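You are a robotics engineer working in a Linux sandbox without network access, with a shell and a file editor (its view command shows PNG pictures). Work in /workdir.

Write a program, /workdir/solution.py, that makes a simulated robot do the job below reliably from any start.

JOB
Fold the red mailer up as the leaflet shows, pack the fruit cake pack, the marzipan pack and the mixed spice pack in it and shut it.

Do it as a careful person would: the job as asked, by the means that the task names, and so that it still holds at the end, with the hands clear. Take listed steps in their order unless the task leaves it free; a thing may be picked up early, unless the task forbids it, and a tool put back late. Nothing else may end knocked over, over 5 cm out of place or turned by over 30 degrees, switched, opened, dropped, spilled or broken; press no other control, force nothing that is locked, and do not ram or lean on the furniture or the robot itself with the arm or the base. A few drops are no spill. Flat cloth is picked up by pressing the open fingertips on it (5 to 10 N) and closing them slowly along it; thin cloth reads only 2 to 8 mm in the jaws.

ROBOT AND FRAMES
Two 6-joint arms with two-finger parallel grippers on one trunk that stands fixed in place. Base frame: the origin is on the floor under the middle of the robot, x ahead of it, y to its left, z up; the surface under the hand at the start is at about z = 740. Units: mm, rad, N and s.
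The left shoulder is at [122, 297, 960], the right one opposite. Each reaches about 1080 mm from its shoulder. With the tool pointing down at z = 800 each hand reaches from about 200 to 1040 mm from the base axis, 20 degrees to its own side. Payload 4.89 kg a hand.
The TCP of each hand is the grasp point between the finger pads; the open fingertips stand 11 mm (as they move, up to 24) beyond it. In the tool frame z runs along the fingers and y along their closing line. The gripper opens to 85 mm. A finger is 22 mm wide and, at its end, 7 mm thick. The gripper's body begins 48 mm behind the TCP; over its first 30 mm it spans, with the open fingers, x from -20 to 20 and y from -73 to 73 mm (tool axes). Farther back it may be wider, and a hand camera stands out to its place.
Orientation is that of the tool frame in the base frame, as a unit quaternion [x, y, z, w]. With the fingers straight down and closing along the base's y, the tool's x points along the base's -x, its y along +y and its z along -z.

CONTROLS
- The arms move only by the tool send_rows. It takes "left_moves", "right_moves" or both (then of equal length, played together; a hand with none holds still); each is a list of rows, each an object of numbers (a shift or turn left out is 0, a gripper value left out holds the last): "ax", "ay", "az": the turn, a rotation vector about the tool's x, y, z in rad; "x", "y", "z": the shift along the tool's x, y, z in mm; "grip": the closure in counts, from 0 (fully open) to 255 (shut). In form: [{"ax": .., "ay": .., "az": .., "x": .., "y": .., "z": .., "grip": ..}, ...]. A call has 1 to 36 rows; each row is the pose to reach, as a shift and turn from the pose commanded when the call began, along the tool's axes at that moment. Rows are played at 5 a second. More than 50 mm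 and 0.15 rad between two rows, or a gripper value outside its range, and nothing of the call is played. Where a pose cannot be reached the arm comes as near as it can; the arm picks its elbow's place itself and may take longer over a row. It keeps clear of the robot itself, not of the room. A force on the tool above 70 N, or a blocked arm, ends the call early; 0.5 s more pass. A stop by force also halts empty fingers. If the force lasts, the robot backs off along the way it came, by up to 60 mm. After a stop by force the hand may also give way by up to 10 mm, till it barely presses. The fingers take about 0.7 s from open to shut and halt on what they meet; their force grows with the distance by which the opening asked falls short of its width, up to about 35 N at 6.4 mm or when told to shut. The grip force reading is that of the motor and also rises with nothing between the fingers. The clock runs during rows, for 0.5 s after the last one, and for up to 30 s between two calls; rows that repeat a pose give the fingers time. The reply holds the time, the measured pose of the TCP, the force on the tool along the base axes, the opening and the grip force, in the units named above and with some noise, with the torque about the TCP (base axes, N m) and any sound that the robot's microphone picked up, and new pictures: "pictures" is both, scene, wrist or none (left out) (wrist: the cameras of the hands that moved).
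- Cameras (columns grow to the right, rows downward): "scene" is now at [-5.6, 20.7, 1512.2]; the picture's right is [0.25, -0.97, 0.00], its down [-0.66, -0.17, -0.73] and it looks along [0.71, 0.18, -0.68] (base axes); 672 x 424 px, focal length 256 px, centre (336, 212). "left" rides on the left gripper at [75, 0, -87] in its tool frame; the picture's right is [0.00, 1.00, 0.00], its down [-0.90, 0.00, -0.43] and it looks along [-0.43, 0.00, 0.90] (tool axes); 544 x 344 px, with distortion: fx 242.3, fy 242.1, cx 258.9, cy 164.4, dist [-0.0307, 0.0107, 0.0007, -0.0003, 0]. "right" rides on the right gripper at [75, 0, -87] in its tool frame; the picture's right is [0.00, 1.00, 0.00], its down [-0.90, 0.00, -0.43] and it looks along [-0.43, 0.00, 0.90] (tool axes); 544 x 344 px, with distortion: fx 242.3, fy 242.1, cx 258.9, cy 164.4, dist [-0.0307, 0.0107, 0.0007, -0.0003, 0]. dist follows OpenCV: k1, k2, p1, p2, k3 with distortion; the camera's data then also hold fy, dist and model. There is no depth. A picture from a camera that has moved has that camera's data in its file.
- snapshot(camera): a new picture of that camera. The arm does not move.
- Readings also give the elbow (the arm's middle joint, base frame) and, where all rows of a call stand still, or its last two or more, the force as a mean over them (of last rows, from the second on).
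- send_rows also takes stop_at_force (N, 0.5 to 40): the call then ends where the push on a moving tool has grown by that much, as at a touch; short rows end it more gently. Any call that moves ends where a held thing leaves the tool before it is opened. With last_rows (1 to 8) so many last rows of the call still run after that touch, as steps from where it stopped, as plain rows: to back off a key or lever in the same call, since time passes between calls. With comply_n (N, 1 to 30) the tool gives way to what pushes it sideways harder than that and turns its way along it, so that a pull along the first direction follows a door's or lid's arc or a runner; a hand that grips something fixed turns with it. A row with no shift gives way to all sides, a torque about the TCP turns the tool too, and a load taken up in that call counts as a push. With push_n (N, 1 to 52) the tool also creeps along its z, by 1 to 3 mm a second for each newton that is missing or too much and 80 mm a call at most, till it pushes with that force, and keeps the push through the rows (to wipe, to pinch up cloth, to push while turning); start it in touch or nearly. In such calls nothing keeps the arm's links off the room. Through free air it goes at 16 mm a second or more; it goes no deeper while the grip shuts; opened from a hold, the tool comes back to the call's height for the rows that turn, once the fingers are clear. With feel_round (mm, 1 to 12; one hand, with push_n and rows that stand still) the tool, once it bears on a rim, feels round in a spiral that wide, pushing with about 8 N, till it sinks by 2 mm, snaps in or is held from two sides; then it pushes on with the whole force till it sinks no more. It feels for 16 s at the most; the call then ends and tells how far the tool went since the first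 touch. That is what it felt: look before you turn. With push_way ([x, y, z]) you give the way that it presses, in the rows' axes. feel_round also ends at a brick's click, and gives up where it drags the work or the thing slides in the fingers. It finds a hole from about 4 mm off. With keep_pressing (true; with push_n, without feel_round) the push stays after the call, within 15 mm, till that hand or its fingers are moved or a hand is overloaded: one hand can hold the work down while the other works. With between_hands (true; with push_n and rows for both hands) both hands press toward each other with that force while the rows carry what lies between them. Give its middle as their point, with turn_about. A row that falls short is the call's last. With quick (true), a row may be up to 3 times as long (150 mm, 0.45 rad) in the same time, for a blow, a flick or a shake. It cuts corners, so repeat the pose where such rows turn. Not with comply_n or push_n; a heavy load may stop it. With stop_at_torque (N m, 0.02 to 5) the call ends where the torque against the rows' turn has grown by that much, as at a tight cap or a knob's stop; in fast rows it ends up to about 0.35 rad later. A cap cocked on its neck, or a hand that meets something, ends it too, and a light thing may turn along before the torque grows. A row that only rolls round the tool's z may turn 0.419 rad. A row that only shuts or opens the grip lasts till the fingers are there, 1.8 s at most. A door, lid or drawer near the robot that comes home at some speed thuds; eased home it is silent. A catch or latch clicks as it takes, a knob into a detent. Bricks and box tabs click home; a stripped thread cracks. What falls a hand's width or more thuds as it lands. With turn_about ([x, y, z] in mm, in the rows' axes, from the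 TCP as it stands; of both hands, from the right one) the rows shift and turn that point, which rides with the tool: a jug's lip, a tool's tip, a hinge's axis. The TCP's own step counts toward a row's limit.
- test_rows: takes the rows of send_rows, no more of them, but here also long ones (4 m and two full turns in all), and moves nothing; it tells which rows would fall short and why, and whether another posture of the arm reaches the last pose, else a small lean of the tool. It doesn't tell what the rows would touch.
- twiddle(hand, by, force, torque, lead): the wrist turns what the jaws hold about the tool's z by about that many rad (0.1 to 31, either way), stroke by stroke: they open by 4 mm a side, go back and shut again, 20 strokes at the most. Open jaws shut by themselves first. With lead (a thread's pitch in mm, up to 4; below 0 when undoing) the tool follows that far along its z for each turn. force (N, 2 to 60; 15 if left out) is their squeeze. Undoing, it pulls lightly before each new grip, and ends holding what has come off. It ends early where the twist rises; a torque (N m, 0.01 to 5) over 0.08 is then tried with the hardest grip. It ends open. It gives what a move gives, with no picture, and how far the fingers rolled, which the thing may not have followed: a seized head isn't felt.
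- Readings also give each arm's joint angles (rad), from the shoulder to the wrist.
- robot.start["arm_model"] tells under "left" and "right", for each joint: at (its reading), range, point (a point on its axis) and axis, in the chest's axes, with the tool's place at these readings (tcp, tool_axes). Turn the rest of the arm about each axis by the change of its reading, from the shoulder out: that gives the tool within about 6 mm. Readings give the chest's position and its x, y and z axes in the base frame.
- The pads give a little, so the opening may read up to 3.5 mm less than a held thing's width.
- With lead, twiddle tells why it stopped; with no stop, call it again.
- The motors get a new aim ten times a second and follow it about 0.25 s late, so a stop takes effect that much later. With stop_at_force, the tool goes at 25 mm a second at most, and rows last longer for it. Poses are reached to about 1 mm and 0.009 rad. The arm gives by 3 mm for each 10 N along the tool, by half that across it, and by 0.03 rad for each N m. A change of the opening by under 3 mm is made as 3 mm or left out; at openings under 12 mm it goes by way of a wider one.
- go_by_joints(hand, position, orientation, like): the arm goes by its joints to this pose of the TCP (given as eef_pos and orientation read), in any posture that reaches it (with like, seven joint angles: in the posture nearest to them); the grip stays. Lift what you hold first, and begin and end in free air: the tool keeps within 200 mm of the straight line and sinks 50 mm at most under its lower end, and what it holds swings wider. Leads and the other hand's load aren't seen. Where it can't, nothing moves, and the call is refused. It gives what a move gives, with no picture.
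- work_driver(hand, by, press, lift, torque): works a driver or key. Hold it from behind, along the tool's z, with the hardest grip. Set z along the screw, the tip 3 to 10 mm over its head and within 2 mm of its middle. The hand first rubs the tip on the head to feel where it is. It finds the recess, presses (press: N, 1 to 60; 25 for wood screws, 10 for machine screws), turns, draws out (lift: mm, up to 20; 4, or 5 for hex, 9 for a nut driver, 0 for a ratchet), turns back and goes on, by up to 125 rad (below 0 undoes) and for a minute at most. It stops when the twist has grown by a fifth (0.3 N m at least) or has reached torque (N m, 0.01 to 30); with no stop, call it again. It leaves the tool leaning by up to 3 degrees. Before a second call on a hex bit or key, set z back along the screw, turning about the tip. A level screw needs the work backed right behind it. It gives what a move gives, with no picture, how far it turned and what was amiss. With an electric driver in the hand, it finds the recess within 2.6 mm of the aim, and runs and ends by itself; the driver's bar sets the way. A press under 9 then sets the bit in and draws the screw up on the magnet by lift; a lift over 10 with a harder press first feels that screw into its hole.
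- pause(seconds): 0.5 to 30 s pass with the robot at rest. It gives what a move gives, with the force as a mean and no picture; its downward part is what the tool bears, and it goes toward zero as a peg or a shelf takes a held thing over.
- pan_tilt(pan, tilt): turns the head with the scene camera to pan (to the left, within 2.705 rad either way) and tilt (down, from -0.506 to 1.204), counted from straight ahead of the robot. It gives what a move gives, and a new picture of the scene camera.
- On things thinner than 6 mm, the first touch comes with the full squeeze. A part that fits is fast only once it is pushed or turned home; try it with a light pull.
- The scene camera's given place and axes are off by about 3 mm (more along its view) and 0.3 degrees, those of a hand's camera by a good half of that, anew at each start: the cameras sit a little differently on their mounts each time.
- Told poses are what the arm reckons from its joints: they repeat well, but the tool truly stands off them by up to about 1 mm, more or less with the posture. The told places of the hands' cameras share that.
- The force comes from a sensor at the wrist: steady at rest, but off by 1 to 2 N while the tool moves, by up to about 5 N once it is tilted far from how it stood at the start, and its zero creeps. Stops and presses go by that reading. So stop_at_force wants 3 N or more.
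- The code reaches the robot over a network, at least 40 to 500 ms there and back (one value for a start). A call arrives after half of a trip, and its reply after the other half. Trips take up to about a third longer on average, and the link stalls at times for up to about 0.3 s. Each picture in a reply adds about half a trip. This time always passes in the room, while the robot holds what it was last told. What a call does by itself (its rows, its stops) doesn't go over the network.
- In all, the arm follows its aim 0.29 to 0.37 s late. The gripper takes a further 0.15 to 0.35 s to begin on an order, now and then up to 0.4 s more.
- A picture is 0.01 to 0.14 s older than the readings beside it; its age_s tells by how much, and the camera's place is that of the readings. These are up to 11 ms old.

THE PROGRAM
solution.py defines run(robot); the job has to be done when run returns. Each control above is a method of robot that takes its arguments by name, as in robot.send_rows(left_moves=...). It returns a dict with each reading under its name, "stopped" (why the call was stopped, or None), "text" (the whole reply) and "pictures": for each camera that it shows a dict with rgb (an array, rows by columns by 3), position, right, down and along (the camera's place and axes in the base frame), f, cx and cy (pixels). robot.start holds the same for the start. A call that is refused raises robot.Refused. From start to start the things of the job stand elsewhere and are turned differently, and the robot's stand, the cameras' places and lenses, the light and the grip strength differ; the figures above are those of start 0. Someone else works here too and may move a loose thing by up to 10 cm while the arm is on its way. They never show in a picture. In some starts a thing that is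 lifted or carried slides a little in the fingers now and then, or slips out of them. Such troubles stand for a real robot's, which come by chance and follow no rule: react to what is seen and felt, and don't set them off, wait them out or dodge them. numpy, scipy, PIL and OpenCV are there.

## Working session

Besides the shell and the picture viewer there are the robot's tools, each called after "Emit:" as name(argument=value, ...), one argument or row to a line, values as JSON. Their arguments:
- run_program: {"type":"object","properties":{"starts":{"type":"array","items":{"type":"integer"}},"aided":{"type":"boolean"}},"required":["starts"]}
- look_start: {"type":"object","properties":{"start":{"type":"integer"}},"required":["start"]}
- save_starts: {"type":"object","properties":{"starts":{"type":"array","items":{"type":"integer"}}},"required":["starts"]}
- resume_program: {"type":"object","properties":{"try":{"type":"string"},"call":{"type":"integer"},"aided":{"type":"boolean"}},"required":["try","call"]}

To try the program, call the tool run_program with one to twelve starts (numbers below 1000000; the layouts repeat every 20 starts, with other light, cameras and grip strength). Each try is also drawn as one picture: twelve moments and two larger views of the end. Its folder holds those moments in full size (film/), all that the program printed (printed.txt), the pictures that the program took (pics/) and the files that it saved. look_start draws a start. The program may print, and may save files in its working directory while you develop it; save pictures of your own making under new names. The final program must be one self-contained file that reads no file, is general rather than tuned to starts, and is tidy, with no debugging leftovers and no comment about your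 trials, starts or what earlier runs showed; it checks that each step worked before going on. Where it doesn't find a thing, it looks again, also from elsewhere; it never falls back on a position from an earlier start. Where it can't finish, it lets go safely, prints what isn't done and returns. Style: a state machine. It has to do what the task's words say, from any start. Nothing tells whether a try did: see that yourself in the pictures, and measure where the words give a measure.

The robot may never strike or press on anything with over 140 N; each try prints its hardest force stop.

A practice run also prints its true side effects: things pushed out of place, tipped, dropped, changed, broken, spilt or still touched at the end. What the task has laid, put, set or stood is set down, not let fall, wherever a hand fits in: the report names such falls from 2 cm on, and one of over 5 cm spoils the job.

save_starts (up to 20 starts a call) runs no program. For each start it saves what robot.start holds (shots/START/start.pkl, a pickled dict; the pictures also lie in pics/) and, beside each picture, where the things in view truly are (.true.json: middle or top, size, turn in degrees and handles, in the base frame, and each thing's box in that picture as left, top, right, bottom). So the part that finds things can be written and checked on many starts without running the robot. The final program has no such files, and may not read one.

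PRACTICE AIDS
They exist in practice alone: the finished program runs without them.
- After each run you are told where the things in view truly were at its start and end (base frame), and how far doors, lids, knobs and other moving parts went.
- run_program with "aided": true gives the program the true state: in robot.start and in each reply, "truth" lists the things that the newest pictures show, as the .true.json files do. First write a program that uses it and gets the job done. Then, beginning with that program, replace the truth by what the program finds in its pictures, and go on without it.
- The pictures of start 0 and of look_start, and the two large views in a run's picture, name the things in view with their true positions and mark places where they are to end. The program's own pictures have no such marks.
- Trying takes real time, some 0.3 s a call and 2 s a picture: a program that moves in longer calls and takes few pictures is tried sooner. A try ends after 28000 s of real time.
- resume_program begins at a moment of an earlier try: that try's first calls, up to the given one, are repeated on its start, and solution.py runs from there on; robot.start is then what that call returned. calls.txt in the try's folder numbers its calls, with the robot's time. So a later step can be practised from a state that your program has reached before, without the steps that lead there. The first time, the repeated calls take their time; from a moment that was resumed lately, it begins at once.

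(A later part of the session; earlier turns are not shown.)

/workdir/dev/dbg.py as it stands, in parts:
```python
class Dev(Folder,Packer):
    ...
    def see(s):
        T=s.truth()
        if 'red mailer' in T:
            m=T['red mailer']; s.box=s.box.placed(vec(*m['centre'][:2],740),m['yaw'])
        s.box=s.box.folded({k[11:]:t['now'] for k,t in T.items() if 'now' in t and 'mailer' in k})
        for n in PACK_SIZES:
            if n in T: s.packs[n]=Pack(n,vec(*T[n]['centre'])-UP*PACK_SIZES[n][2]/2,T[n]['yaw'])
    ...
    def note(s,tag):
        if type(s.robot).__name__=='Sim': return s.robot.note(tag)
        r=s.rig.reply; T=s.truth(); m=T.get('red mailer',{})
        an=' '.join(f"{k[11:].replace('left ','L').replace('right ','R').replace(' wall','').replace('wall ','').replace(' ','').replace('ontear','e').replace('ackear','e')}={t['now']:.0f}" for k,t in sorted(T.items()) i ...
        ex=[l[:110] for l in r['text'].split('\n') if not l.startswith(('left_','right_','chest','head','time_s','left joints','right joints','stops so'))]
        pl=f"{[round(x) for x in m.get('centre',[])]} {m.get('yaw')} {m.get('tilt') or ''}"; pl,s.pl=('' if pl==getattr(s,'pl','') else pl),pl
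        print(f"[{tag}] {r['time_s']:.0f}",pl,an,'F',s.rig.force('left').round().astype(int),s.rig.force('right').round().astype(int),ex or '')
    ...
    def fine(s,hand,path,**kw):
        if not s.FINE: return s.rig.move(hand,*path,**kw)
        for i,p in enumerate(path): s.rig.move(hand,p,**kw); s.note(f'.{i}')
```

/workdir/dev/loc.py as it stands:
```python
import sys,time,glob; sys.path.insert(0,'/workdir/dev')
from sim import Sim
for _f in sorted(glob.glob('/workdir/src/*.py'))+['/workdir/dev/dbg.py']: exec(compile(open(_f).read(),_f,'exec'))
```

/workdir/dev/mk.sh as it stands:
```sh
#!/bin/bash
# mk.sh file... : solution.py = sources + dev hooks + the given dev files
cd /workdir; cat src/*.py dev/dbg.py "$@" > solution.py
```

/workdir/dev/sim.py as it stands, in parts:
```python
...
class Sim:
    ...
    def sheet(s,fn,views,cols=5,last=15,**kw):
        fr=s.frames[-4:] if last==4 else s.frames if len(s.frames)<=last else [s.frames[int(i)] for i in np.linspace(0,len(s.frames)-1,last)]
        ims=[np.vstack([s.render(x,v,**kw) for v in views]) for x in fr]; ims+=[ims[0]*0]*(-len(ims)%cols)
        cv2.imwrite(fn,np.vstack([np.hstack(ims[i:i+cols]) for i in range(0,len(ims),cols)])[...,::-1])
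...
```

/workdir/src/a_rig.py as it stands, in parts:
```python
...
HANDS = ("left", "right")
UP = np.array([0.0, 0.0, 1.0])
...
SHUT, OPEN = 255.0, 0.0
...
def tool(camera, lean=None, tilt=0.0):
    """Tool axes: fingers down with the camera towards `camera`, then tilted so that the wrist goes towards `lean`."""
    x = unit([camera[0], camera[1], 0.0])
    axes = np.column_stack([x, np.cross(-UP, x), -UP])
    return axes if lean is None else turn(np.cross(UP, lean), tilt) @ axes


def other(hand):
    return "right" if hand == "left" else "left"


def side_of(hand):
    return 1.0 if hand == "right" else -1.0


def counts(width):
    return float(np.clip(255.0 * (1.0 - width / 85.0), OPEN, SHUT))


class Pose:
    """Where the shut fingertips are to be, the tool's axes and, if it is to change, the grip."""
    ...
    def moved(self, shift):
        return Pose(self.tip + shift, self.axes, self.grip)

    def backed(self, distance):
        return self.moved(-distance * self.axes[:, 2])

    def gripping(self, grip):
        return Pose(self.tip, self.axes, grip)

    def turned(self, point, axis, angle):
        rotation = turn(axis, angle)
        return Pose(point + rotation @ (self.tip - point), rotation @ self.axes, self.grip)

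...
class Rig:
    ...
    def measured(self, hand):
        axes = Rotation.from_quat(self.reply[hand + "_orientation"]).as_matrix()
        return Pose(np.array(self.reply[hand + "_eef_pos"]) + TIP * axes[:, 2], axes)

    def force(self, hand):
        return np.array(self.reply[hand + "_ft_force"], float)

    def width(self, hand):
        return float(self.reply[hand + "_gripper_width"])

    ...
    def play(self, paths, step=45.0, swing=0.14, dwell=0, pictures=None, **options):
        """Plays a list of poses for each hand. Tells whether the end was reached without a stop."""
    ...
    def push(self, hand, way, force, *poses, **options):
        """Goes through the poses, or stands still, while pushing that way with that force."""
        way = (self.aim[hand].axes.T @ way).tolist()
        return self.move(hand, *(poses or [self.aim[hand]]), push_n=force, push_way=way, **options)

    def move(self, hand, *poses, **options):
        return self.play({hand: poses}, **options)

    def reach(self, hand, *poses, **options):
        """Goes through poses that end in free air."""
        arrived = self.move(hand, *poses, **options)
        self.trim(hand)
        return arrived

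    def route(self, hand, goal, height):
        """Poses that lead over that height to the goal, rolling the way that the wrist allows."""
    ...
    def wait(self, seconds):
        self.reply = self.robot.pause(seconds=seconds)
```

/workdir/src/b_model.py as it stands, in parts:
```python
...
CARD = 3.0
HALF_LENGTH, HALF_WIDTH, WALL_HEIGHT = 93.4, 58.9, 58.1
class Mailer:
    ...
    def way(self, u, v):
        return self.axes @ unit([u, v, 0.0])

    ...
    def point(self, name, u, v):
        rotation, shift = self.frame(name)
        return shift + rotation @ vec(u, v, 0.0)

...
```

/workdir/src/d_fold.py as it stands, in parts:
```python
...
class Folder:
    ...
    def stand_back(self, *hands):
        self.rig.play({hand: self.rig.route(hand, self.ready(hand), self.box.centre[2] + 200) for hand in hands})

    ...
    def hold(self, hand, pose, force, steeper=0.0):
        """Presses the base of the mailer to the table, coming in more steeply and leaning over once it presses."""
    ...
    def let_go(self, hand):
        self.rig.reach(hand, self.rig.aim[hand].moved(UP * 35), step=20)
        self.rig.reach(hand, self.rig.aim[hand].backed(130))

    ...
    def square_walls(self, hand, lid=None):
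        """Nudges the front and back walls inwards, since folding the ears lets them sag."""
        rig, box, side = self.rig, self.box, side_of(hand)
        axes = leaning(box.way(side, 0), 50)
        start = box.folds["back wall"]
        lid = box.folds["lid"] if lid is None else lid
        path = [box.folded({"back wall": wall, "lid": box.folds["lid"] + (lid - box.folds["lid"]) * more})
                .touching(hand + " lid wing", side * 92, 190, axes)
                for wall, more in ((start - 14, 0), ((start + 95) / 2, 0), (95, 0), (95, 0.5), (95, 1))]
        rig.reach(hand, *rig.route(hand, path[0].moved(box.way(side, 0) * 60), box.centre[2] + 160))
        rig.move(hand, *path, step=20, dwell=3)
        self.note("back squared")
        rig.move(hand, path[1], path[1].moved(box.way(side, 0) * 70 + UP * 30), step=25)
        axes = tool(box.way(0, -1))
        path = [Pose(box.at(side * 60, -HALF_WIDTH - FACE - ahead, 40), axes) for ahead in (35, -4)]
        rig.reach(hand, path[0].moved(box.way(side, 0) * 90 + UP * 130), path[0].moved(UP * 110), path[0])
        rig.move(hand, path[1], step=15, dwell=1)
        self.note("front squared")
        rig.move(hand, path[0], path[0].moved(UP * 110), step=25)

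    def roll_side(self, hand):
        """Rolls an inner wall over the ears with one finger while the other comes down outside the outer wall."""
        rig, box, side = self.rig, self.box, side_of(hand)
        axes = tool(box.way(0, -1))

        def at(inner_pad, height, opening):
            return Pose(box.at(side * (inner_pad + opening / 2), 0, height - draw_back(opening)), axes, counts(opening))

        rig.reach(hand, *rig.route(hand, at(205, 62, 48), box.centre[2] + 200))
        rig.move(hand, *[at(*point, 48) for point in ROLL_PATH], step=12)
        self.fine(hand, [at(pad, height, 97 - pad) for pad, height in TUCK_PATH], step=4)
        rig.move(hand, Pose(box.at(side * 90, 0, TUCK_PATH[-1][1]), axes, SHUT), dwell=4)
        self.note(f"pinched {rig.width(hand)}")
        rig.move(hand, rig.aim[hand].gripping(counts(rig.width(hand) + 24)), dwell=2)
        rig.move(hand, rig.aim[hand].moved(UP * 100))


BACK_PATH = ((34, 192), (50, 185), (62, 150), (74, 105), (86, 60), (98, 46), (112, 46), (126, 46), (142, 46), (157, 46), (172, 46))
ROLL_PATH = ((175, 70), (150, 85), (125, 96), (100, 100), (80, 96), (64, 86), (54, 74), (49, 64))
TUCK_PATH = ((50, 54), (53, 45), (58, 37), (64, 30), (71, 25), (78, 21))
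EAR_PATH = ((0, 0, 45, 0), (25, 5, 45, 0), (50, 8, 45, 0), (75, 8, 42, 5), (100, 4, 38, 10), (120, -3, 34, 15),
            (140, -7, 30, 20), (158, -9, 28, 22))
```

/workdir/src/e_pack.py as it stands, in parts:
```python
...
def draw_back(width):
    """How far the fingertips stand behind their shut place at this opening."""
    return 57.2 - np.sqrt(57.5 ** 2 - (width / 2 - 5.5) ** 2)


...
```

```bash
cd /workdir
python - <<'E'
p='/workdir/src/d_fold.py'; s=open(p).read()
s=s.replace('''    def roll_side(self, hand):''','''    def hold_by_ear(self, hand):
        """Takes a back ear, pulls the back wall upright by it and presses the mailer to the table."""
        rig, box, side = self.rig, self.box, side_of(hand)
        grip = box.point(f"{hand} back ear", side * 124, HALF_WIDTH + 24)
        pose = Pose(grip, tool(box.way(0, -1)), counts(28))
        rig.reach(hand, *rig.route(hand, pose.moved(UP * 70), box.centre[2] + 200))
        rig.move(hand, pose, step=20)
        rig.move(hand, pose.gripping(SHUT), dwell=3)
        self.note("ear held")
        hinge = box.at(0, HALF_WIDTH, CARD / 2)
        rig.move(hand, pose.gripping(SHUT).turned(hinge, box.way(1, 0), 92 - box.folds["back wall"]), swing=0.07)
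        rig.push(hand, -UP, 14, keep_pressing=True, dwell=1)
        self.note("ear pulled")

    def roll_side(self, hand):''')
open(p,'w').write(s)
E
cat > dev/t5.py <<'E'
exec(open('dev/loc.py').read())
rest={'front wall':86,'back wall':76,'lid':-17,'right lid wing':27}
for h in HANDS: rest|={h+' front ear':93,h+' back ear':93,h+' outer wall':50,h+' inner wall':21}
s=Sim(9,(692,160),-79,rest=rest); j=Dev(s); j.stand_back('left','right'); j.see(); j.note('a'); s.frames=[]
j.hold_by_ear('left'); j.see(); j.FINE=True
j.roll_side('right'); j.note('x')
s.sheet('v1.png',[(0,1,-.3),(1,0,-.2)],cols=6,last=6,scale=.55,W=260,H=220,centre=(0,0,110))
E
python dev/t5.py | cut -c1-330
```

```text
[a] t=3.7 [692.0, 160.0, 741.6] -79.0 tilt0 front=86 back=73 lid=-18 Rfrontear=93 Rbackear=93 Router=49 Rinner=21 Rlidwing=27 Lfrontear=93 Lbackear=93 Louter=49 Linner=21 |  | Fmax 0 elbow 1.26  
[ear held] t=10.2 [694.3, 158.0, 741.7] -78.4 tilt0 front=86 back=74 lid=-18 Rfrontear=93 Rbackear=93 Router=49 Rinner=21 Rlidwing=27 Lfrontear=93 Lbackear=89 Louter=49 Linner=21 | l_pad>Lbackear:37 | Fmax 8 elbow 1.47  
[ear pulled] t=13.0 [694.3, 157.6, 741.3] -77.9 tilt0 front=86 back=92 lid=-17 Rfrontear=93 Rbackear=93 Router=49 Rinner=21 Rlidwing=27 Lfrontear=93 Lbackear=89 Louter=49 Linner=21 | l_pad>Lbackear:18 | Fmax 15 elbow 1.69  
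[.0] t=22.5 [690.2, 157.9, 740.9] -79.0 tilt0 front=86 back=89 lid=-17 Rfrontear=93 Rbackear=93 Router=87 Rtop=16 Rinner=88 Rlidwing=86 Lfrontear=93 Lbackear=90 Louter=49 Linner=21 | l_pad>Lbackear:34 r_back>Rinnerwall:8 r_pad>Rinnerwall:8 r_plug>Rlidwing:12 r_pad>Routerwall:1 | Fmax 22 elbow 0.97  
[.1] t=23.6 [690.1, 158.2, 740.9] -79.1 tilt0 front=86 back=89 lid=-16 Rfrontear=93 Rbackear=93 Router=87 Rtop=16 Rinner=93 Rlidwing=83 Lfrontear=93 Lbackear=90 Louter=49 Linner=21 | r_plug>Rlidwing:27 r_pad>Routerwall:1 r_pad>Rinnerwall:3 l_pad>Lbackear:11 r_pad>Rwalltop:1 | Fmax 30 elbow 0.99  
[.2] t=24.5 [690.2, 158.7, 740.9] -79.3 tilt0 front=86 back=90 lid=-15 Rfrontear=93 Rbackear=93 Router=86 Rtop=15 Rinner=99 Rlidwing=77 Lfrontear=93 Lbackear=90 Louter=49 Linner=21 | r_plug>Rlidwing:38 r_pad>Routerwall:2 r_pad>Rwalltop:1 r_pad>Rinnerwall:4 l_pad>Lbackear:10 | Fmax 42 elbow 1.00  
[.3] t=25.4 [690.0, 158.9, 740.9] -79.2 tilt0 front=86 back=89 lid=-13 Rfrontear=93 Rbackear=93 Router=85 Rtop=14 Rinner=108 Rlidwing=69 Lfrontear=93 Lbackear=90 Louter=50 Linner=21 | r_plug>Rlidwing:49 r_pad>Rinnerwall:4 l_pad>Lbackear:14 r_pad>Routerwall:3 r_pad>Rwalltop:1 | Fmax 53 elbow 1.01  
[.4] t=26.3 [689.5, 158.8, 740.9] -79.0 tilt0 front=86 back=88 lid=-9 Rfrontear=92 Rbackear=89 Router=84 Rtop=14 Rinner=118 Rlidwing=59 Lfrontear=93 Lbackear=90 Louter=50 Linner=21 | r_plug>Rlidwing:55 r_pad>Routerwall:4 r_pad>Rinnerwall:5 l_pad>Lbackear:20 r_pad>Rwalltop:2 | Fmax 60 elbow 1.02  
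[.5] t=27.2 [689.0, 158.1, 740.8] -78.5 tilt0 front=87 back=87 lid=-5 Rfrontear=89 Rbackear=89 Router=87 Rtop=15 Rinner=128 Rlidwing=53 Lfrontear=93 Lbackear=90 Louter=50 Linner=21 | r_plug>Rlidwing:59 r_pad>Rinnerwall:11 l_pad>Lbackear:24 r_pad>Routerwall:4 r_pad>Rwalltop:3 | Fmax 64 elbow 1.03  
[pinched 7.0] t=28.7 [688.1, 156.8, 741.5] -77.5 tilt1 front=86 back=82 lid=5 Rfrontear=89 Rbackear=89 Router=89 Rtop=91 Rinner=90 Rlidwing=47 Lfrontear=93 Lbackear=89 Louter=49 Linner=21 | r_plug>Rlidwing:64 r_pad>Rinnerwall:33 l_pad>Lbackear:18 r_pad>Routerwall:33 r_pad>Rwalltop:14 | Fmax 64 elbow 1.04  {'right': 27.4799999999
[x] t=30.9 [680.2, 156.2, 753.1] -79.0 tilt10 front=87 back=83 lid=12 Rfrontear=90 Rbackear=90 Router=90 Rtop=90 Rinner=90 Rlidwing=86 Lfrontear=93 Lbackear=90 Louter=47 Linner=21 | r_plug>Rlidwing:54 r_pad>Routerwall:33 r_pad>Rwalltop:1 r_pad>Rinnerwall:33 l_pad>Lbackear:37 l_driver>Linnerwall:1 | Fmax 60 elbow 0.96  {'right': 
```

```bash
cd /workdir; sed -i 's/side \* (inner_pad + opening \/ 2), 0, height/side * (inner_pad + opening \/ 2), -12, height/; s/box.at(side \* 90, 0, TUCK_PATH/box.at(side * 90, -12, TUCK_PATH/' src/d_fold.py; python dev/t5.py | tail -4| cut -c1-330
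cat > dev/e19.py <<'E'
def run(robot):
    j=Dev(robot); rig=j.rig
    j.let_go('left'); j.see(); j.note('free')
    j.hold_by_ear('left'); j.see()
    j.FINE=True
    j.roll_side('right'); j.note('x')
    rig.move('left',rig.aim['left'].gripping(counts(28)),dwell=2); rig.move('left',rig.aim['left'].backed(120)); j.stand_back('left','right'); j.note('x')
    rig.play({h:[rig.aim[h]] for h in HANDS},pictures='both')
E
dev/mk.sh dev/e19.py
```

```text
[.4] t=26.3 [685.5, 153.8, 740.9] -75.3 tilt0 front=86 back=74 lid=15 Rfrontear=93 Rbackear=89 Router=90 Rtop=13 Rinner=125 Rlidwing=69 Lfrontear=93 Lbackear=87 Louter=48 Linner=21 | r_plug>Rlidwing:44 r_pad>Rinnerwall:5 l_pad>Lbackear:21 r_pad>Routerwall:3 r_pad>Rwalltop:2 | Fmax 47 elbow 1.08  
[.5] t=27.2 [685.1, 153.1, 742.3] -74.7 tilt1 front=86 back=73 lid=20 Rfrontear=92 Rbackear=89 Router=90 Rtop=17 Rinner=135 Rlidwing=63 Lfrontear=93 Lbackear=86 Louter=48 Linner=21 | r_plug>Rlidwing:40 r_pad>Routerwall:10 r_pad>Rinnerwall:7 l_pad>Lbackear:34 r_pad>Rwalltop:3 | Fmax 46 elbow 1.09  
[pinched 7.7] t=28.7 [685.8, 154.3, 742.9] -75.1 tilt2 front=86 back=74 lid=21 Rfrontear=89 Rbackear=90 Router=90 Rtop=89 Rinner=91 Rlidwing=57 Lfrontear=93 Lbackear=87 Louter=48 Linner=21 | r_plug>Rlidwing:40 r_pad>Routerwall:39 r_pad>Rwalltop:16 r_pad>Rinnerwall:35 l_pad>Lbackear:36 | Fmax 46 elbow 1.10  {'right': 27.319999999
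[x] t=30.9 [674.0, 154.8, 748.5] -79.0 tilt7 front=86 back=76 lid=12 Rfrontear=89 Rbackear=89 Router=89 Rtop=87 Rinner=90 Rlidwing=86 Lfrontear=93 Lbackear=90 Louter=48 Linner=21 | r_plug>Rlidwing:39 r_pad>Routerwall:39 r_pad>Rinnerwall:27 l_pad>Lbackear:38 l_coupler>Linnerwall:0 l_link2>Lbackear:11 | Fmax 44 elbow 1.02  {'right
```

```bash
cd /workdir; sed -i "s/^j.hold_by_ear('left'); j.see(); j.FINE=True/j.hold_by_ear('left'); j.see(); s.film=5/; s/last=6/last=12/" dev/t5.py; python dev/t5.py | tail -2| cut -c1-330
```

```text
[pinched 7.8] t=26.2 [687.0, 154.7, 743.3] -75.6 tilt2 front=86 back=77 lid=17 Rfrontear=90 Rbackear=90 Router=90 Rtop=90 Rinner=91 Rlidwing=58 Lfrontear=93 Lbackear=87 Louter=48 Linner=21 | l_pad>Lbackear:35 r_back>Rinnerwall:8 r_pad>Rinnerwall:33 r_plug>Rlidwing:51 r_pad>Routerwall:38 r_pad>Rwalltop:3 | Fmax 55 elbow 1.00  {'r
[x] t=28.4 [677.5, 155.9, 748.8] -79.4 tilt6 front=87 back=80 lid=12 Rfrontear=90 Rbackear=90 Router=89 Rtop=89 Rinner=90 Rlidwing=86 Lfrontear=93 Lbackear=90 Louter=48 Linner=21 | r_plug>Rlidwing:41 r_pad>Routerwall:33 r_pad>Rwalltop:1 r_pad>Rinnerwall:31 l_pad>Lbackear:38 | Fmax 46 elbow 1.02  {'right': 24.819999999997123}
```

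View /workdir/v1.png

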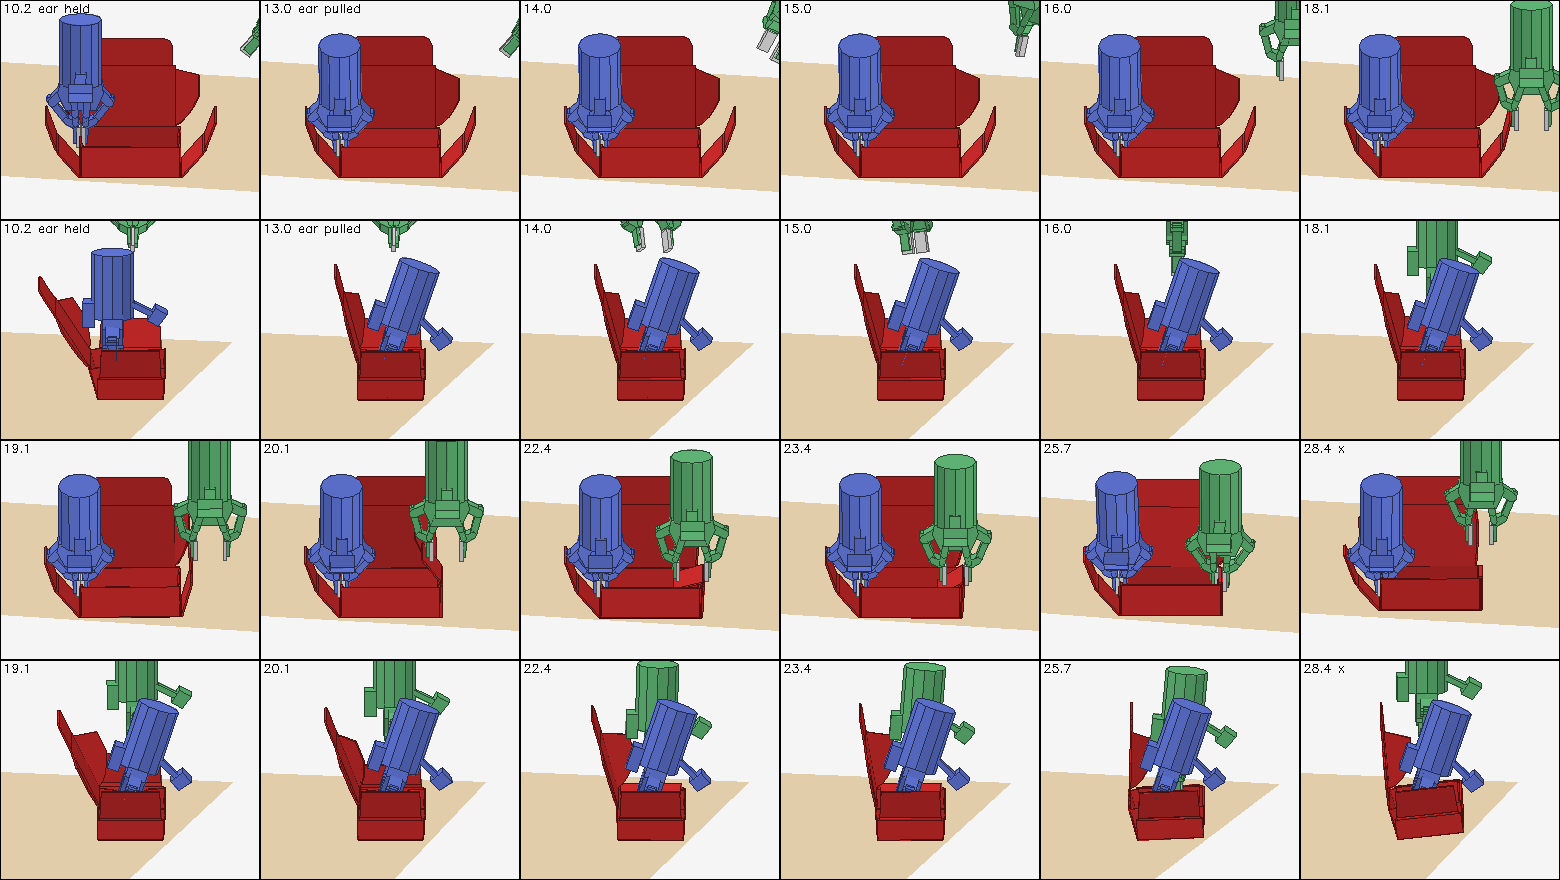

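```bash
cd /workdir; python - <<'E'
p='/workdir/src/d_fold.py'; s=open(p).read()
s=s.replace('''        self.note("ear held")
        hinge = box.at(0, HALF_WIDTH, CARD / 2)
        rig.move(hand, pose.gripping(SHUT).turned(''','''        self.note("ear held")

    def pull_ear(self, hand):
        rig, box = self.rig, self.box
        hinge = box.at(0, HALF_WIDTH, CARD / 2)
        rig.move(hand, rig.aim[hand].turned(''')
s=s.replace('''for point in ROLL_PATH], step=12)
''','''for point in ROLL_PATH], step=12)
        self.pull_ear(other(hand))
''')
open(p,'w').write(s)
E
sed -i 's/s.film=5/j.FINE=True/' dev/t5.py; python dev/t5.py | tail -6| cut -c1-330; dev/mk.sh dev/e19.py
```

```text
[.2] t=24.3 [693.3, 156.7, 741.4] -77.4 tilt0 front=86 back=92 lid=-17 Rfrontear=93 Rbackear=93 Router=89 Rtop=84 Rinner=44 Rlidwing=27 Lfrontear=93 Lbackear=89 Louter=49 Linner=21 | r_pad>Routerwall:5 r_pad>Rinnerwall:4 l_pad>Lbackear:15 | Fmax 10 elbow 1.06  
[.3] t=25.2 [693.5, 156.7, 741.4] -77.4 tilt0 front=86 back=92 lid=-17 Rfrontear=92 Rbackear=93 Router=89 Rtop=97 Rinner=43 Rlidwing=27 Lfrontear=93 Lbackear=89 Louter=49 Linner=21 | r_pad>Routerwall:8 r_pad>Rinnerwall:4 l_pad>Lbackear:23 | Fmax 13 elbow 1.07  
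[.4] t=26.1 [693.8, 156.5, 741.4] -77.4 tilt0 front=86 back=92 lid=-17 Rfrontear=91 Rbackear=93 Router=90 Rtop=104 Rinner=48 Rlidwing=27 Lfrontear=93 Lbackear=88 Louter=49 Linner=21 | r_pad>Routerwall:11 r_pad>Rinnerwall:4 l_pad>Lbackear:23 | Fmax 11 elbow 1.08  
[.5] t=27.0 [693.9, 156.5, 741.4] -77.4 tilt0 front=86 back=92 lid=-17 Rfrontear=91 Rbackear=92 Router=90 Rtop=105 Rinner=59 Rlidwing=27 Lfrontear=93 Lbackear=88 Louter=49 Linner=21 | r_pad>Routerwall:6 r_pad>Rinnerwall:5 l_pad>Lbackear:15 | Fmax 8 elbow 1.09  
[pinched 7.9] t=28.5 [693.5, 157.7, 741.5] -77.9 tilt0 front=86 back=92 lid=-17 Rfrontear=90 Rbackear=90 Router=90 Rtop=90 Rinner=90 Rlidwing=27 Lfrontear=93 Lbackear=89 Louter=49 Linner=21 | r_pad>Routerwall:26 r_pad>Rinnerwall:28 l_pad>Lbackear:25 | Fmax 11 elbow 1.10  {'right': 27.07999999999587}
[x] t=30.7 [691.8, 156.9, 741.6] -77.9 tilt0 front=86 back=91 lid=-17 Rfrontear=90 Rbackear=90 Router=90 Rtop=90 Rinner=90 Rlidwing=27 Lfrontear=93 Lbackear=89 Louter=49 Linner=21 | r_pad>Routerwall:19 r_pad>Rinnerwall:18 l_pad>Lbackear:33 | Fmax 10 elbow 1.02  {'right': 27.07999999999587}
```

Emit:
resume_program(
  try="runs/029_start9",
  call=122,
  aided=true,
)

```text
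start 9: the program ran to its end; ended at 365 s after 22 calls; force stops 0; side effects: none; picture: runs/033_start9/film.png
truly, at the start (base frame, mm): red mailer middle [774.0, 333.0, 741.0], turned 180.0 degrees; fruit cake pack middle [796.0, 608.0, 755.0], turned 11.0 degrees; red mailer inside top [774.0, 329.0, 743.0], turned 180.0 degrees; marzipan pack middle [631.0, 66.0, 749.0], turned 81.0 degrees; mixed spice pack middle [733.0, 4.0, 750.0], turned 159.0 degrees; red mailer right front ear middle [658.0, 420.0, 741.0], turned to -0.0 degrees (shut 90.0, open 0.0); red mailer right inner wall middle [587.0, 333.0, 741.0], turned to -0.0 degrees (shut 90.0, open 0.0); red mailer right wall top middle [619.0, 333.0, 741.0], turned to -0.0 degrees (shut 90.0, open 0.0); red mailer right lid wing middle [669.0, 157.0, 741.0], turned to 0.0 degrees (shut 90.0, open 0.0); red mailer right outer wall middle [651.0, 333.0, 741.0], turned to -0.0 degrees (shut 90.0, open 0.0); red mailer tuck flap middle [772.0, 75.0, 741.0], turned to -0.0 degrees (shut 90.0, open 0.0); red mailer lid middle [773.0, 158.0, 741.0], turned to -0.0 degrees (shut 90.0, open 0.0); red mailer right back ear middle [657.0, 246.0, 741.0], turned to 0.0 degrees (shut 90.0, open 0.0); red mailer front wall middle [774.0, 420.0, 741.0], turned to 0.0 degrees (shut 90.0, open 0.0)
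truly, at the end (base frame, mm): red mailer middle [691.0, 163.0, 741.0], turned -79.0 degrees; fruit cake pack middle [796.0, 608.0, 755.0], turned 11.0 degrees; red mailer inside top [695.0, 164.0, 743.0], turned -79.0 degrees; marzipan pack middle [650.0, -189.0, 749.0], turned 0.0 degrees; mixed spice pack middle [650.0, -259.0, 750.0], turned -180.0 degrees; red mailer left inner wall middle [662.0, 318.0, 807.0], turned to 19.6 degrees (shut 90.0, open 0.0); red mailer left lid wing middle [781.0, 285.0, 844.0], turned to 0.0 degrees (shut 90.0, open 0.0); red mailer left wall top middle [665.0, 302.0, 780.0], turned to 2.5 degrees (shut 90.0, open 0.0); red mailer right lid wing middle [813.0, 83.0, 849.0], turned to 22.7 degrees (shut 90.0, open 0.0); red mailer right inner wall middle [711.0, 60.0, 808.0], turned to 67.9 degrees (shut 90.0, open 0.0); red mailer right wall top middle [715.0, 36.0, 791.0], turned to 30.6 degrees (shut 90.0, open 0.0); red mailer left outer wall middle [670.0, 277.0, 760.0], turned to 38.9 degrees (shut 90.0, open 0.0); red mailer left back ear middle [716.0, 259.0, 775.0], turned to 91.7 degrees (shut 90.0, open 0.0); red mailer left front ear middle [641.0, 243.0, 771.0], turned to 93.8 degrees (shut 90.0, open 0.0); red mailer right outer wall middle [712.0, 54.0, 765.0], turned to 52.2 degrees (shut 90.0, open 0.0); red mailer right back ear middle [749.0, 82.0, 775.0], turned to 89.3 degrees (shut 90.0, open 0.0)
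truly, parts that move: red mailer right front ear turns from 90 (shut) to 0 (open) degrees: -0 at the start, -0 to 97.7 on the way, 89 at the end; red mailer right inner wall turns from 90 (shut) to 0 (open) degrees: -0 at the start, -0 to 121.8 on the way, 67.9 at the end; red mailer right wall top turns from 90 (shut) to 0 (open) degrees: -0 at the start, -0 to 57.6 on the way, 30.6 at the end; red mailer right lid wing turns from 90 (shut) to 0 (open) degrees: 0 at the start, 0 to 22.7 on the way, 22.7 at the end; red mailer right outer wall turns from 90 (shut) to 0 (open) degrees: -0 at the start, -0 to 90.8 on the way, 52.2 at the end; red mailer tuck flap turns from 90 (shut) to 0 (open) degrees: -0 at the start, -1.1 to -0 on the way, -1.1 at the end; red mailer lid turns from 90 (shut) to 0 (open) degrees: -0 at the start, -24.5 to -0 on the way, -21.4 at the end; red mailer right back ear turns from 90 (shut) to 0 (open) degrees: 0 at the start, 0 to 94.7 on the way, 89.3 at the end
[free] 325 [695, 162, 741] -77.0  back=74 front=86 Lbe=94 Lfre=94 Linner=20 Louter=49 lid=-17 Rfre=92 Rinner=21 Router=51 F [ 0  2 -1] [0 0 0] 
[ear held] 333 [694, 160, 741] -77.0  Lbe=90 Rbe=92 F [0 0 0] [0 0 0] 
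[ear pulled] 343 [690, 162, 741] -80.0  back=91 Lbe=93 lid=-24 Rinner=51 Router=90 Rtop=40 F [-6  2 18] [ 0 -1  2] 
[.0] 344  Rinner=61 Rtop=43 F [-5  3 14] [ 0 -1  3] 
[.1] 346  Rinner=70 Rtop=48 F [-4  3 14] [0 0 3] 
[.2] 347  lid=-22 Rinner=82 Rtop=51 F [-4  2 13] [-1  1  2] 
[.3] 348  Rinner=96 F [-4  3 13] [-1  2  2] 
[.4] 349  Rinner=108 F [-4  2 14] [0 2 2] 
[.5] 351  Rbe=90 Rfre=90 Rinner=118 F [-3  2 13] [-1  2  1] 
[pinched 9.6] 353 [691, 160, 741] -79.0  Rinner=122 Rtop=58 F [-3  1 14] [3 5 1] 
[x] 357 [692, 160, 741] -79.0  Rinner=78 Router=66 Rtop=32 F [-3  1 14] [0 0 0] 
[x] 364 [691, 163, 741] -79.0  Louter=39 Rinner=68 Router=52 Rtop=31 F [ 0  1 -1] [-1  3  2]
```

```bash
cd /workdir
python - <<'E'
p='/workdir/src/d_fold.py'; s=open(p).read()
a=s.index('        axes = tool(box.way(0, -1))\n\n        def at('); b=s.index('BACK_PATH = ')
s=s[:a]+'''
        def at(inner_pad, height, opening=0.0, tilt=0.0):
            return Pose(box.at(side * (inner_pad + opening / 2), -8, height - draw_back(opening)),
                        tool(box.way(0, -1), box.way(side, 0), tilt), counts(opening))

        path = [at(pad, height, 0.0, tilt) for pad, height, tilt in ROLL_PATH]
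        rig.reach(hand, *rig.route(hand, path[0], box.centre[2] + 200))
        rig.move(hand, *path[1:5], step=12)
        self.pull_ear(other(hand))
        self.fine(hand, path[5:], step=4)
        rig.wait(3.0)
        self.note("pressed")
        self.fine(hand, [at(pad, height, 97 - pad) for pad, height in TUCK_PATH], step=4)
        rig.move(hand, at(85, TUCK_PATH[-1][1], 10).gripping(SHUT), dwell=4)
        self.note(f"pinched {rig.width(hand)}")
        rig.move(hand, rig.aim[hand].gripping(counts(rig.width(hand) + 24)), dwell=2)
        rig.move(hand, rig.aim[hand].moved(UP * 100))


'''+s[b:]
a=s.index('ROLL_PATH = '); b=s.index('EAR_PATH = ')
s=s[:a]+'''ROLL_PATH = ((175, 45, 35), (150, 55, 35), (128, 69, 30), (108, 74, 25), (94, 73, 20), (88, 70, 12), (85, 65, 5), (84, 61, 0), (84, 56, 0))
TUCK_PATH = ((72, 63), (58, 62), (50, 58), (53, 45), (58, 37), (64, 30), (71, 25), (78, 21))
'''+s[b:]
open(p,'w').write(s)
E
python dev/t5.py | cut -c1-20,48-330
```

```text
[a] t=3.7 [692.0, 16nt=86 back=73 lid=-18 Rfrontear=93 Rbackear=93 Router=49 Rinner=21 Rlidwing=27 Lfrontear=93 Lbackear=93 Louter=49 Linner=21 |  | Fmax 0 elbow 1.26  
[ear held] t=10.2 [6ilt0 front=86 back=74 lid=-18 Rfrontear=93 Rbackear=93 Router=49 Rinner=21 Rlidwing=27 Lfrontear=93 Lbackear=89 Louter=49 Linner=21 | l_pad>Lbackear:37 | Fmax 8 elbow 1.47  
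[ear pulled] t=19.3  tilt0 front=86 back=91 lid=-21 Rfrontear=93 Rbackear=93 Router=87 Rtop=3 Rinner=24 Rlidwing=20 Lfrontear=93 Lbackear=93 Louter=49 Linner=21 | l_pad>Lbackear:40 r_back>Rinnerwall:1 r_pad>Rinnerwall:6 | Fmax 20 elbow 1.23  
[.0] t=20.2 [684.9, ront=86 back=91 lid=-21 Rfrontear=95 Rbackear=92 Router=91 Rtop=5 Rinner=25 Rlidwing=19 Lfrontear=93 Lbackear=93 Louter=49 Linner=21 | r_pad>Rinnerwall:5 l_pad>Lbackear:19 | Fmax 16 elbow 1.16  
[.1] t=21.1 [685.2, ront=86 back=91 lid=-20 Rfrontear=96 Rbackear=91 Router=91 Rtop=13 Rinner=31 Rlidwing=21 Lfrontear=93 Lbackear=93 Louter=49 Linner=21 | r_pad>Rinnerwall:10 l_pad>Lbackear:20 | Fmax 14 elbow 1.09  
[.2] t=22.0 [685.5, ront=86 back=91 lid=-20 Rfrontear=96 Rbackear=92 Router=91 Rtop=22 Rinner=34 Rlidwing=22 Lfrontear=93 Lbackear=93 Louter=49 Linner=21 | r_pad>Rinnerwall:13 l_pad>Lbackear:16 | Fmax 20 elbow 1.04  
[.3] t=22.9 [684.8, ront=86 back=91 lid=-17 Rfrontear=93 Rbackear=93 Router=89 Rtop=58 Rinner=28 Rlidwing=27 Lfrontear=93 Lbackear=93 Louter=50 Linner=21 | r_pad>Rinnerwall:14 l_pad>Lbackear:24 | Fmax 23 elbow 1.05  
[pressed] t=25.9 [68lt0 front=86 back=92 lid=-17 Rfrontear=93 Rbackear=93 Router=78 Rtop=77 Rinner=31 Rlidwing=27 Lfrontear=93 Lbackear=94 Louter=49 Linner=21 | l_pad>Lbackear:9 r_pad>Rinnerwall:7 | Fmax 12 elbow 9.00  
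[.0] t=26.8 [684.5, ront=86 back=92 lid=-17 Rfrontear=93 Rbackear=93 Router=70 Rtop=70 Rinner=37 Rlidwing=27 Lfrontear=93 Lbackear=93 Louter=49 Linner=21 | r_pad>Rinnerwall:7 l_pad>Lbackear:15 | Fmax 12 elbow 1.04  
[.1] t=27.7 [684.3, ront=86 back=92 lid=-17 Rfrontear=93 Rbackear=93 Router=83 Rtop=65 Rinner=34 Rlidwing=27 Lfrontear=93 Lbackear=93 Louter=49 Linner=21 | r_pad>Rinnerwall:3 l_pad>Lbackear:20 | Fmax 7 elbow 1.03  
[.2] t=28.6 [684.2, ront=86 back=92 lid=-17 Rfrontear=93 Rbackear=93 Router=89 Rtop=65 Rinner=34 Rlidwing=27 Lfrontear=93 Lbackear=94 Louter=49 Linner=21 | r_pad>Rinnerwall:2 l_pad>Lbackear:23 | Fmax 8 elbow 1.03  
[.3] t=29.9 [685.5, ront=86 back=90 lid=-17 Rfrontear=93 Rbackear=93 Router=86 Rtop=76 Rinner=41 Rlidwing=27 Lfrontear=93 Lbackear=91 Louter=49 Linner=21 | r_pad>Rinnerwall:4 l_pad>Lbackear:33 r_pad>Routerwall:3 | Fmax 16 elbow 1.03  
[.4] t=30.8 [687.8, ront=86 back=90 lid=-17 Rfrontear=93 Rbackear=93 Router=87 Rtop=88 Rinner=41 Rlidwing=27 Lfrontear=93 Lbackear=90 Louter=49 Linner=21 | r_pad>Routerwall:3 r_pad>Rinnerwall:4 l_pad>Lbackear:13 | Fmax 5 elbow 1.04  
[.5] t=31.7 [688.1, ront=87 back=90 lid=-17 Rfrontear=91 Rbackear=89 Router=88 Rtop=99 Rinner=42 Rlidwing=27 Lfrontear=93 Lbackear=89 Louter=49 Linner=21 | r_pad>Routerwall:3 r_pad>Rinnerwall:4 l_pad>Lbackear:25 | Fmax 12 elbow 1.05  
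[.6] t=32.6 [689.5, ront=86 back=90 lid=-17 Rfrontear=91 Rbackear=90 Router=90 Rtop=105 Rinner=47 Rlidwing=27 Lfrontear=93 Lbackear=88 Louter=48 Linner=21 | r_pad>Routerwall:4 r_pad>Rinnerwall:4 l_pad>Lbackear:17 | Fmax 5 elbow 1.06  
[.7] t=33.5 [689.9, ront=86 back=90 lid=-17 Rfrontear=91 Rbackear=90 Router=90 Rtop=107 Rinner=56 Rlidwing=27 Lfrontear=93 Lbackear=88 Louter=48 Linner=21 | r_pad>Routerwall:10 r_pad>Rinnerwall:5 l_pad>Lbackear:20 | Fmax 7 elbow 1.07  
[pinched 7.9] t=35.09 tilt0 front=86 back=91 lid=-17 Rfrontear=90 Rbackear=90 Router=90 Rtop=90 Rinner=91 Rlidwing=27 Lfrontear=93 Lbackear=89 Louter=48 Linner=21 | r_pad>Routerwall:29 r_pad>Rinnerwall:31 l_pad>Lbackear:32 | Fmax 25 elbow 1.08  {'right': 33.55999999999505}
[x] t=37.2 [680.9, 1ont=86 back=88 lid=-17 Rfrontear=90 Rbackear=90 Router=90 Rtop=90 Rinner=90 Rlidwing=27 Lfrontear=93 Lbackear=93 Louter=49 Linner=21 | r_pad>Routerwall:23 r_pad>Rinnerwall:27 l_pad>Lbackear:35 | Fmax 7 elbow 1.00  {'right': 33.55999999999505}
```

View /workdir/v1.png

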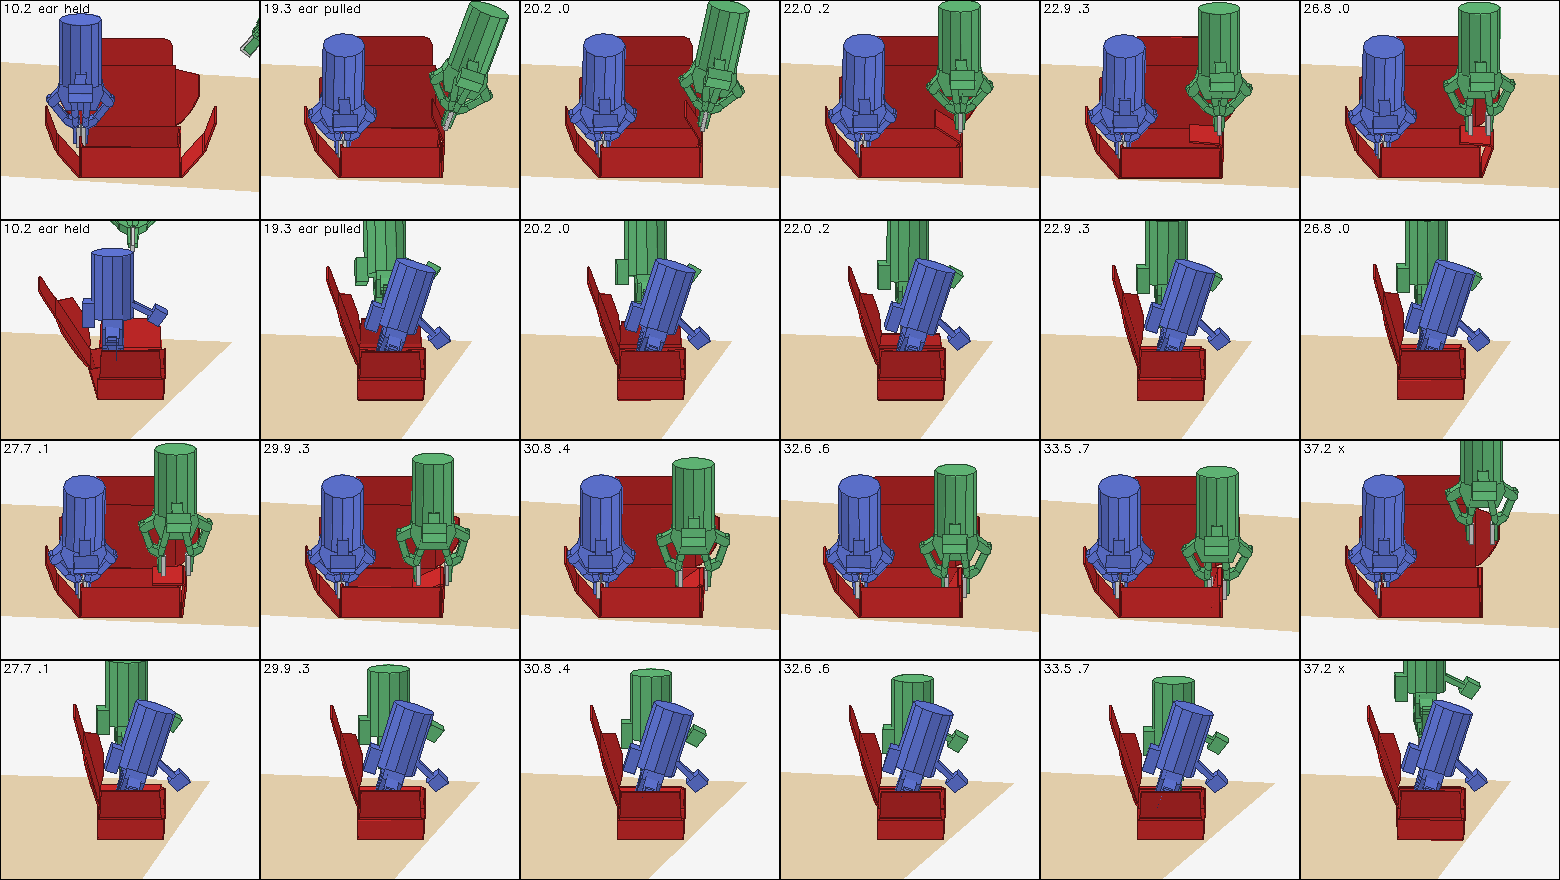

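```bash
cd /workdir; dev/mk.sh dev/e19.py
```

```text
(no output)
```

Emit:
resume_program(
  try="runs/029_start9",
  call=122,
  aided=true,
)

```text
start 9: the program ran to its end; ended at 375 s after 29 calls; force stops 0; side effects: none; picture: runs/034_start9/film.png
truly, at the start (base frame, mm): red mailer middle [774.0, 333.0, 741.0], turned 180.0 degrees; fruit cake pack middle [796.0, 608.0, 755.0], turned 11.0 degrees; red mailer inside top [774.0, 329.0, 743.0], turned 180.0 degrees; marzipan pack middle [631.0, 66.0, 749.0], turned 81.0 degrees; mixed spice pack middle [733.0, 4.0, 750.0], turned 159.0 degrees; red mailer right front ear middle [658.0, 420.0, 741.0], turned to -0.0 degrees (shut 90.0, open 0.0); red mailer right inner wall middle [587.0, 333.0, 741.0], turned to -0.0 degrees (shut 90.0, open 0.0); red mailer right wall top middle [619.0, 333.0, 741.0], turned to -0.0 degrees (shut 90.0, open 0.0); red mailer right lid wing middle [669.0, 157.0, 741.0], turned to 0.0 degrees (shut 90.0, open 0.0); red mailer right outer wall middle [651.0, 333.0, 741.0], turned to -0.0 degrees (shut 90.0, open 0.0); red mailer tuck flap middle [772.0, 75.0, 741.0], turned to -0.0 degrees (shut 90.0, open 0.0); red mailer lid middle [773.0, 158.0, 741.0], turned to -0.0 degrees (shut 90.0, open 0.0); red mailer right back ear middle [657.0, 246.0, 741.0], turned to 0.0 degrees (shut 90.0, open 0.0); red mailer front wall middle [774.0, 420.0, 741.0], turned to 0.0 degrees (shut 90.0, open 0.0)
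truly, at the end (base frame, mm): red mailer middle [693.0, 164.0, 741.0], turned -78.0 degrees; fruit cake pack middle [796.0, 608.0, 755.0], turned 11.0 degrees; red mailer inside top [697.0, 165.0, 743.0], turned -78.0 degrees; marzipan pack middle [650.0, -189.0, 749.0], turned 0.0 degrees; mixed spice pack middle [650.0, -259.0, 750.0], turned -180.0 degrees; red mailer left inner wall middle [661.0, 318.0, 807.0], turned to 19.5 degrees (shut 90.0, open 0.0); red mailer left lid wing middle [781.0, 288.0, 844.0], turned to 0.0 degrees (shut 90.0, open 0.0); red mailer left wall top middle [664.0, 302.0, 780.0], turned to 2.4 degrees (shut 90.0, open 0.0); red mailer right lid wing middle [816.0, 85.0, 848.0], turned to 20.2 degrees (shut 90.0, open 0.0); red mailer right inner wall middle [714.0, 62.0, 808.0], turned to 58.0 degrees (shut 90.0, open 0.0); red mailer right wall top middle [719.0, 38.0, 791.0], turned to 40.6 degrees (shut 90.0, open 0.0); red mailer left outer wall middle [669.0, 277.0, 760.0], turned to 38.9 degrees (shut 90.0, open 0.0); red mailer left back ear middle [715.0, 260.0, 775.0], turned to 90.8 degrees (shut 90.0, open 0.0); red mailer right outer wall middle [715.0, 55.0, 765.0], turned to 52.3 degrees (shut 90.0, open 0.0); red mailer left front ear middle [641.0, 243.0, 771.0], turned to 93.8 degrees (shut 90.0, open 0.0); red mailer right back ear middle [752.0, 84.0, 775.0], turned to 89.5 degrees (shut 90.0, open 0.0)
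truly, parts that move: red mailer right front ear turns from 90 (shut) to 0 (open) degrees: -0 at the start, -0 to 92.4 on the way, 89.2 at the end; red mailer right inner wall turns from 90 (shut) to 0 (open) degrees: -0 at the start, -0 to 110.8 on the way, 58 at the end; red mailer right wall top turns from 90 (shut) to 0 (open) degrees: -0 at the start, -0 to 71.5 on the way, 40.6 at the end; red mailer right lid wing turns from 90 (shut) to 0 (open) degrees: 0 at the start, 0 to 20.2 on the way, 20.2 at the end; red mailer right outer wall turns from 90 (shut) to 0 (open) degrees: -0 at the start, -0 to 90.6 on the way, 52.3 at the end; red mailer tuck flap turns from 90 (shut) to 0 (open) degrees: -0 at the start, -1.1 to -0 on the way, -1.1 at the end; red mailer lid turns from 90 (shut) to 0 (open) degrees: -0 at the start, -25.1 to -0 on the way, -21.3 at the end; red mailer right back ear turns from 90 (shut) to 0 (open) degrees: 0 at the start, 0 to 92.9 on the way, 89.5 at the end
[free] 325 [695, 162, 741] -77.0  back=74 front=86 Lbe=94 Lfre=94 Linner=20 Louter=49 lid=-17 Rfre=92 Rinner=21 Router=51 F [ 0  2 -1] [0 0 0] 
[ear held] 333 [694, 160, 741] -77.0  Lbe=90 Rbe=92 F [-1  0  0] [0 0 0] 
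[ear pulled] 342 [693, 160, 742] -78.0  back=92 lid=-25 Rinner=23 Router=90 Rtop=4 F [-4  2 12] [ 0 -1  1] 
[.0] 343 [693, 161, 741] -78.0  Rinner=37 Rtop=11 F [-3  2 14] [ 0 -6  4] 
[.1] 344  Rinner=45 Rtop=21 F [-3  2 14] [-2 -6  7] 
[.2] 345  Rinner=48 Rtop=35 F [-3  2 13] [-1 -2 11] 
[.3] 346  lid=-23 Rinner=32 Rtop=65 F [-3  2 13] [-2  1 13] 
[pressed] 350  Rinner=28 Rtop=68 F [-3  2 14] [-2  0 13] 
[.0] 351  Rinner=35 Router=77 F [-4  2 14] [1 0 2] 
[.1] 352  Router=82 Rtop=64 F [-3  2 14] [-1  0  2] 
[.2] 354  Rinner=36 Router=87 F [-3  2 14] [0 0 4] 
[.3] 356  Rinner=45 Rtop=60 F [-1  2 13] [-4 -4 20] 
[.4] 357 [693, 161, 742] -78.0  Rinner=54 Router=89 Rtop=72 F [-1  3 14] [ 1 -3  1] ['stopped in row 2 (right hand): the held thing left the tool; the commanded pose is now the measured one']
[.5] 359 [693, 161, 741] -78.0  Rinner=70 F [ 0  3 14] [2 0 1] ['stopped in row 4 (right hand): the held thing left the tool; the commanded pose is now the measured one']
[.6] 360 [693, 160, 741] -78.0  Rinner=86 F [-1  3 14] [0 2 2] ['stopped in row 3 (right hand): the held thing left the tool; the commanded pose is now the measured one']
[.7] 362  Rinner=97 F [-1  2 14] [0 2 1] 
[pinched 9.6] 363 [694, 160, 742] -78.0  Rbe=90 Rfre=90 Rinner=111 Rtop=69 F [-1  3 14] [ 1 -1  1] 
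[x] 367 [694, 160, 741] -78.0  Rinner=71 Router=78 Rtop=47 F [ 0  1 14] [0 0 1] 
[x] 374 [693, 164, 741] -78.0  Louter=39 Rinner=58 Router=52 Rtop=41 F [-1  1  0] [-1  2  1]
```

```bash
cd /workdir; grep -n " 36[0-9]\.[0-9] s" runs/034_start9/calls.txt
cat > dev/e20.py <<'E'
def run(robot):
    j=Dev(robot); rig=j.rig; j.see(); j.note('0')
    rig.push('left',-UP,14,keep_pressing=True,dwell=1)
    p=rig.aim['right']
    for d in (3,6,9,12,15,18):
        rig.move('right',p.moved(-UP*d)); j.note(f'd{d} {rig.width("right")} {rig.measured("right").tip[2]:.1f}')
        if rig.force('right')[2]>52: break
    rig.play({h:[rig.aim[h]] for h in HANDS},pictures='both')
    p=rig.measured('right')
    rig.move('right',p.gripping(counts(17)),dwell=3); j.note('open')
    rig.move('right',p.moved(-UP*6).gripping(counts(17)),dwell=1); j.note('low')
    rig.move('right',p.moved(-UP*6).gripping(SHUT),dwell=3); j.note('shut')
    rig.move('right',p.gripping(counts(40)),dwell=3); j.note('open')
E
dev/mk.sh dev/e20.py
```

```text
144:144 361.6 s send_rows
145:145 363.3 s send_rows
146:146 365.0 s send_rows
147:147 367.2 s send_rows
148:148 369.1 s send_rows
```

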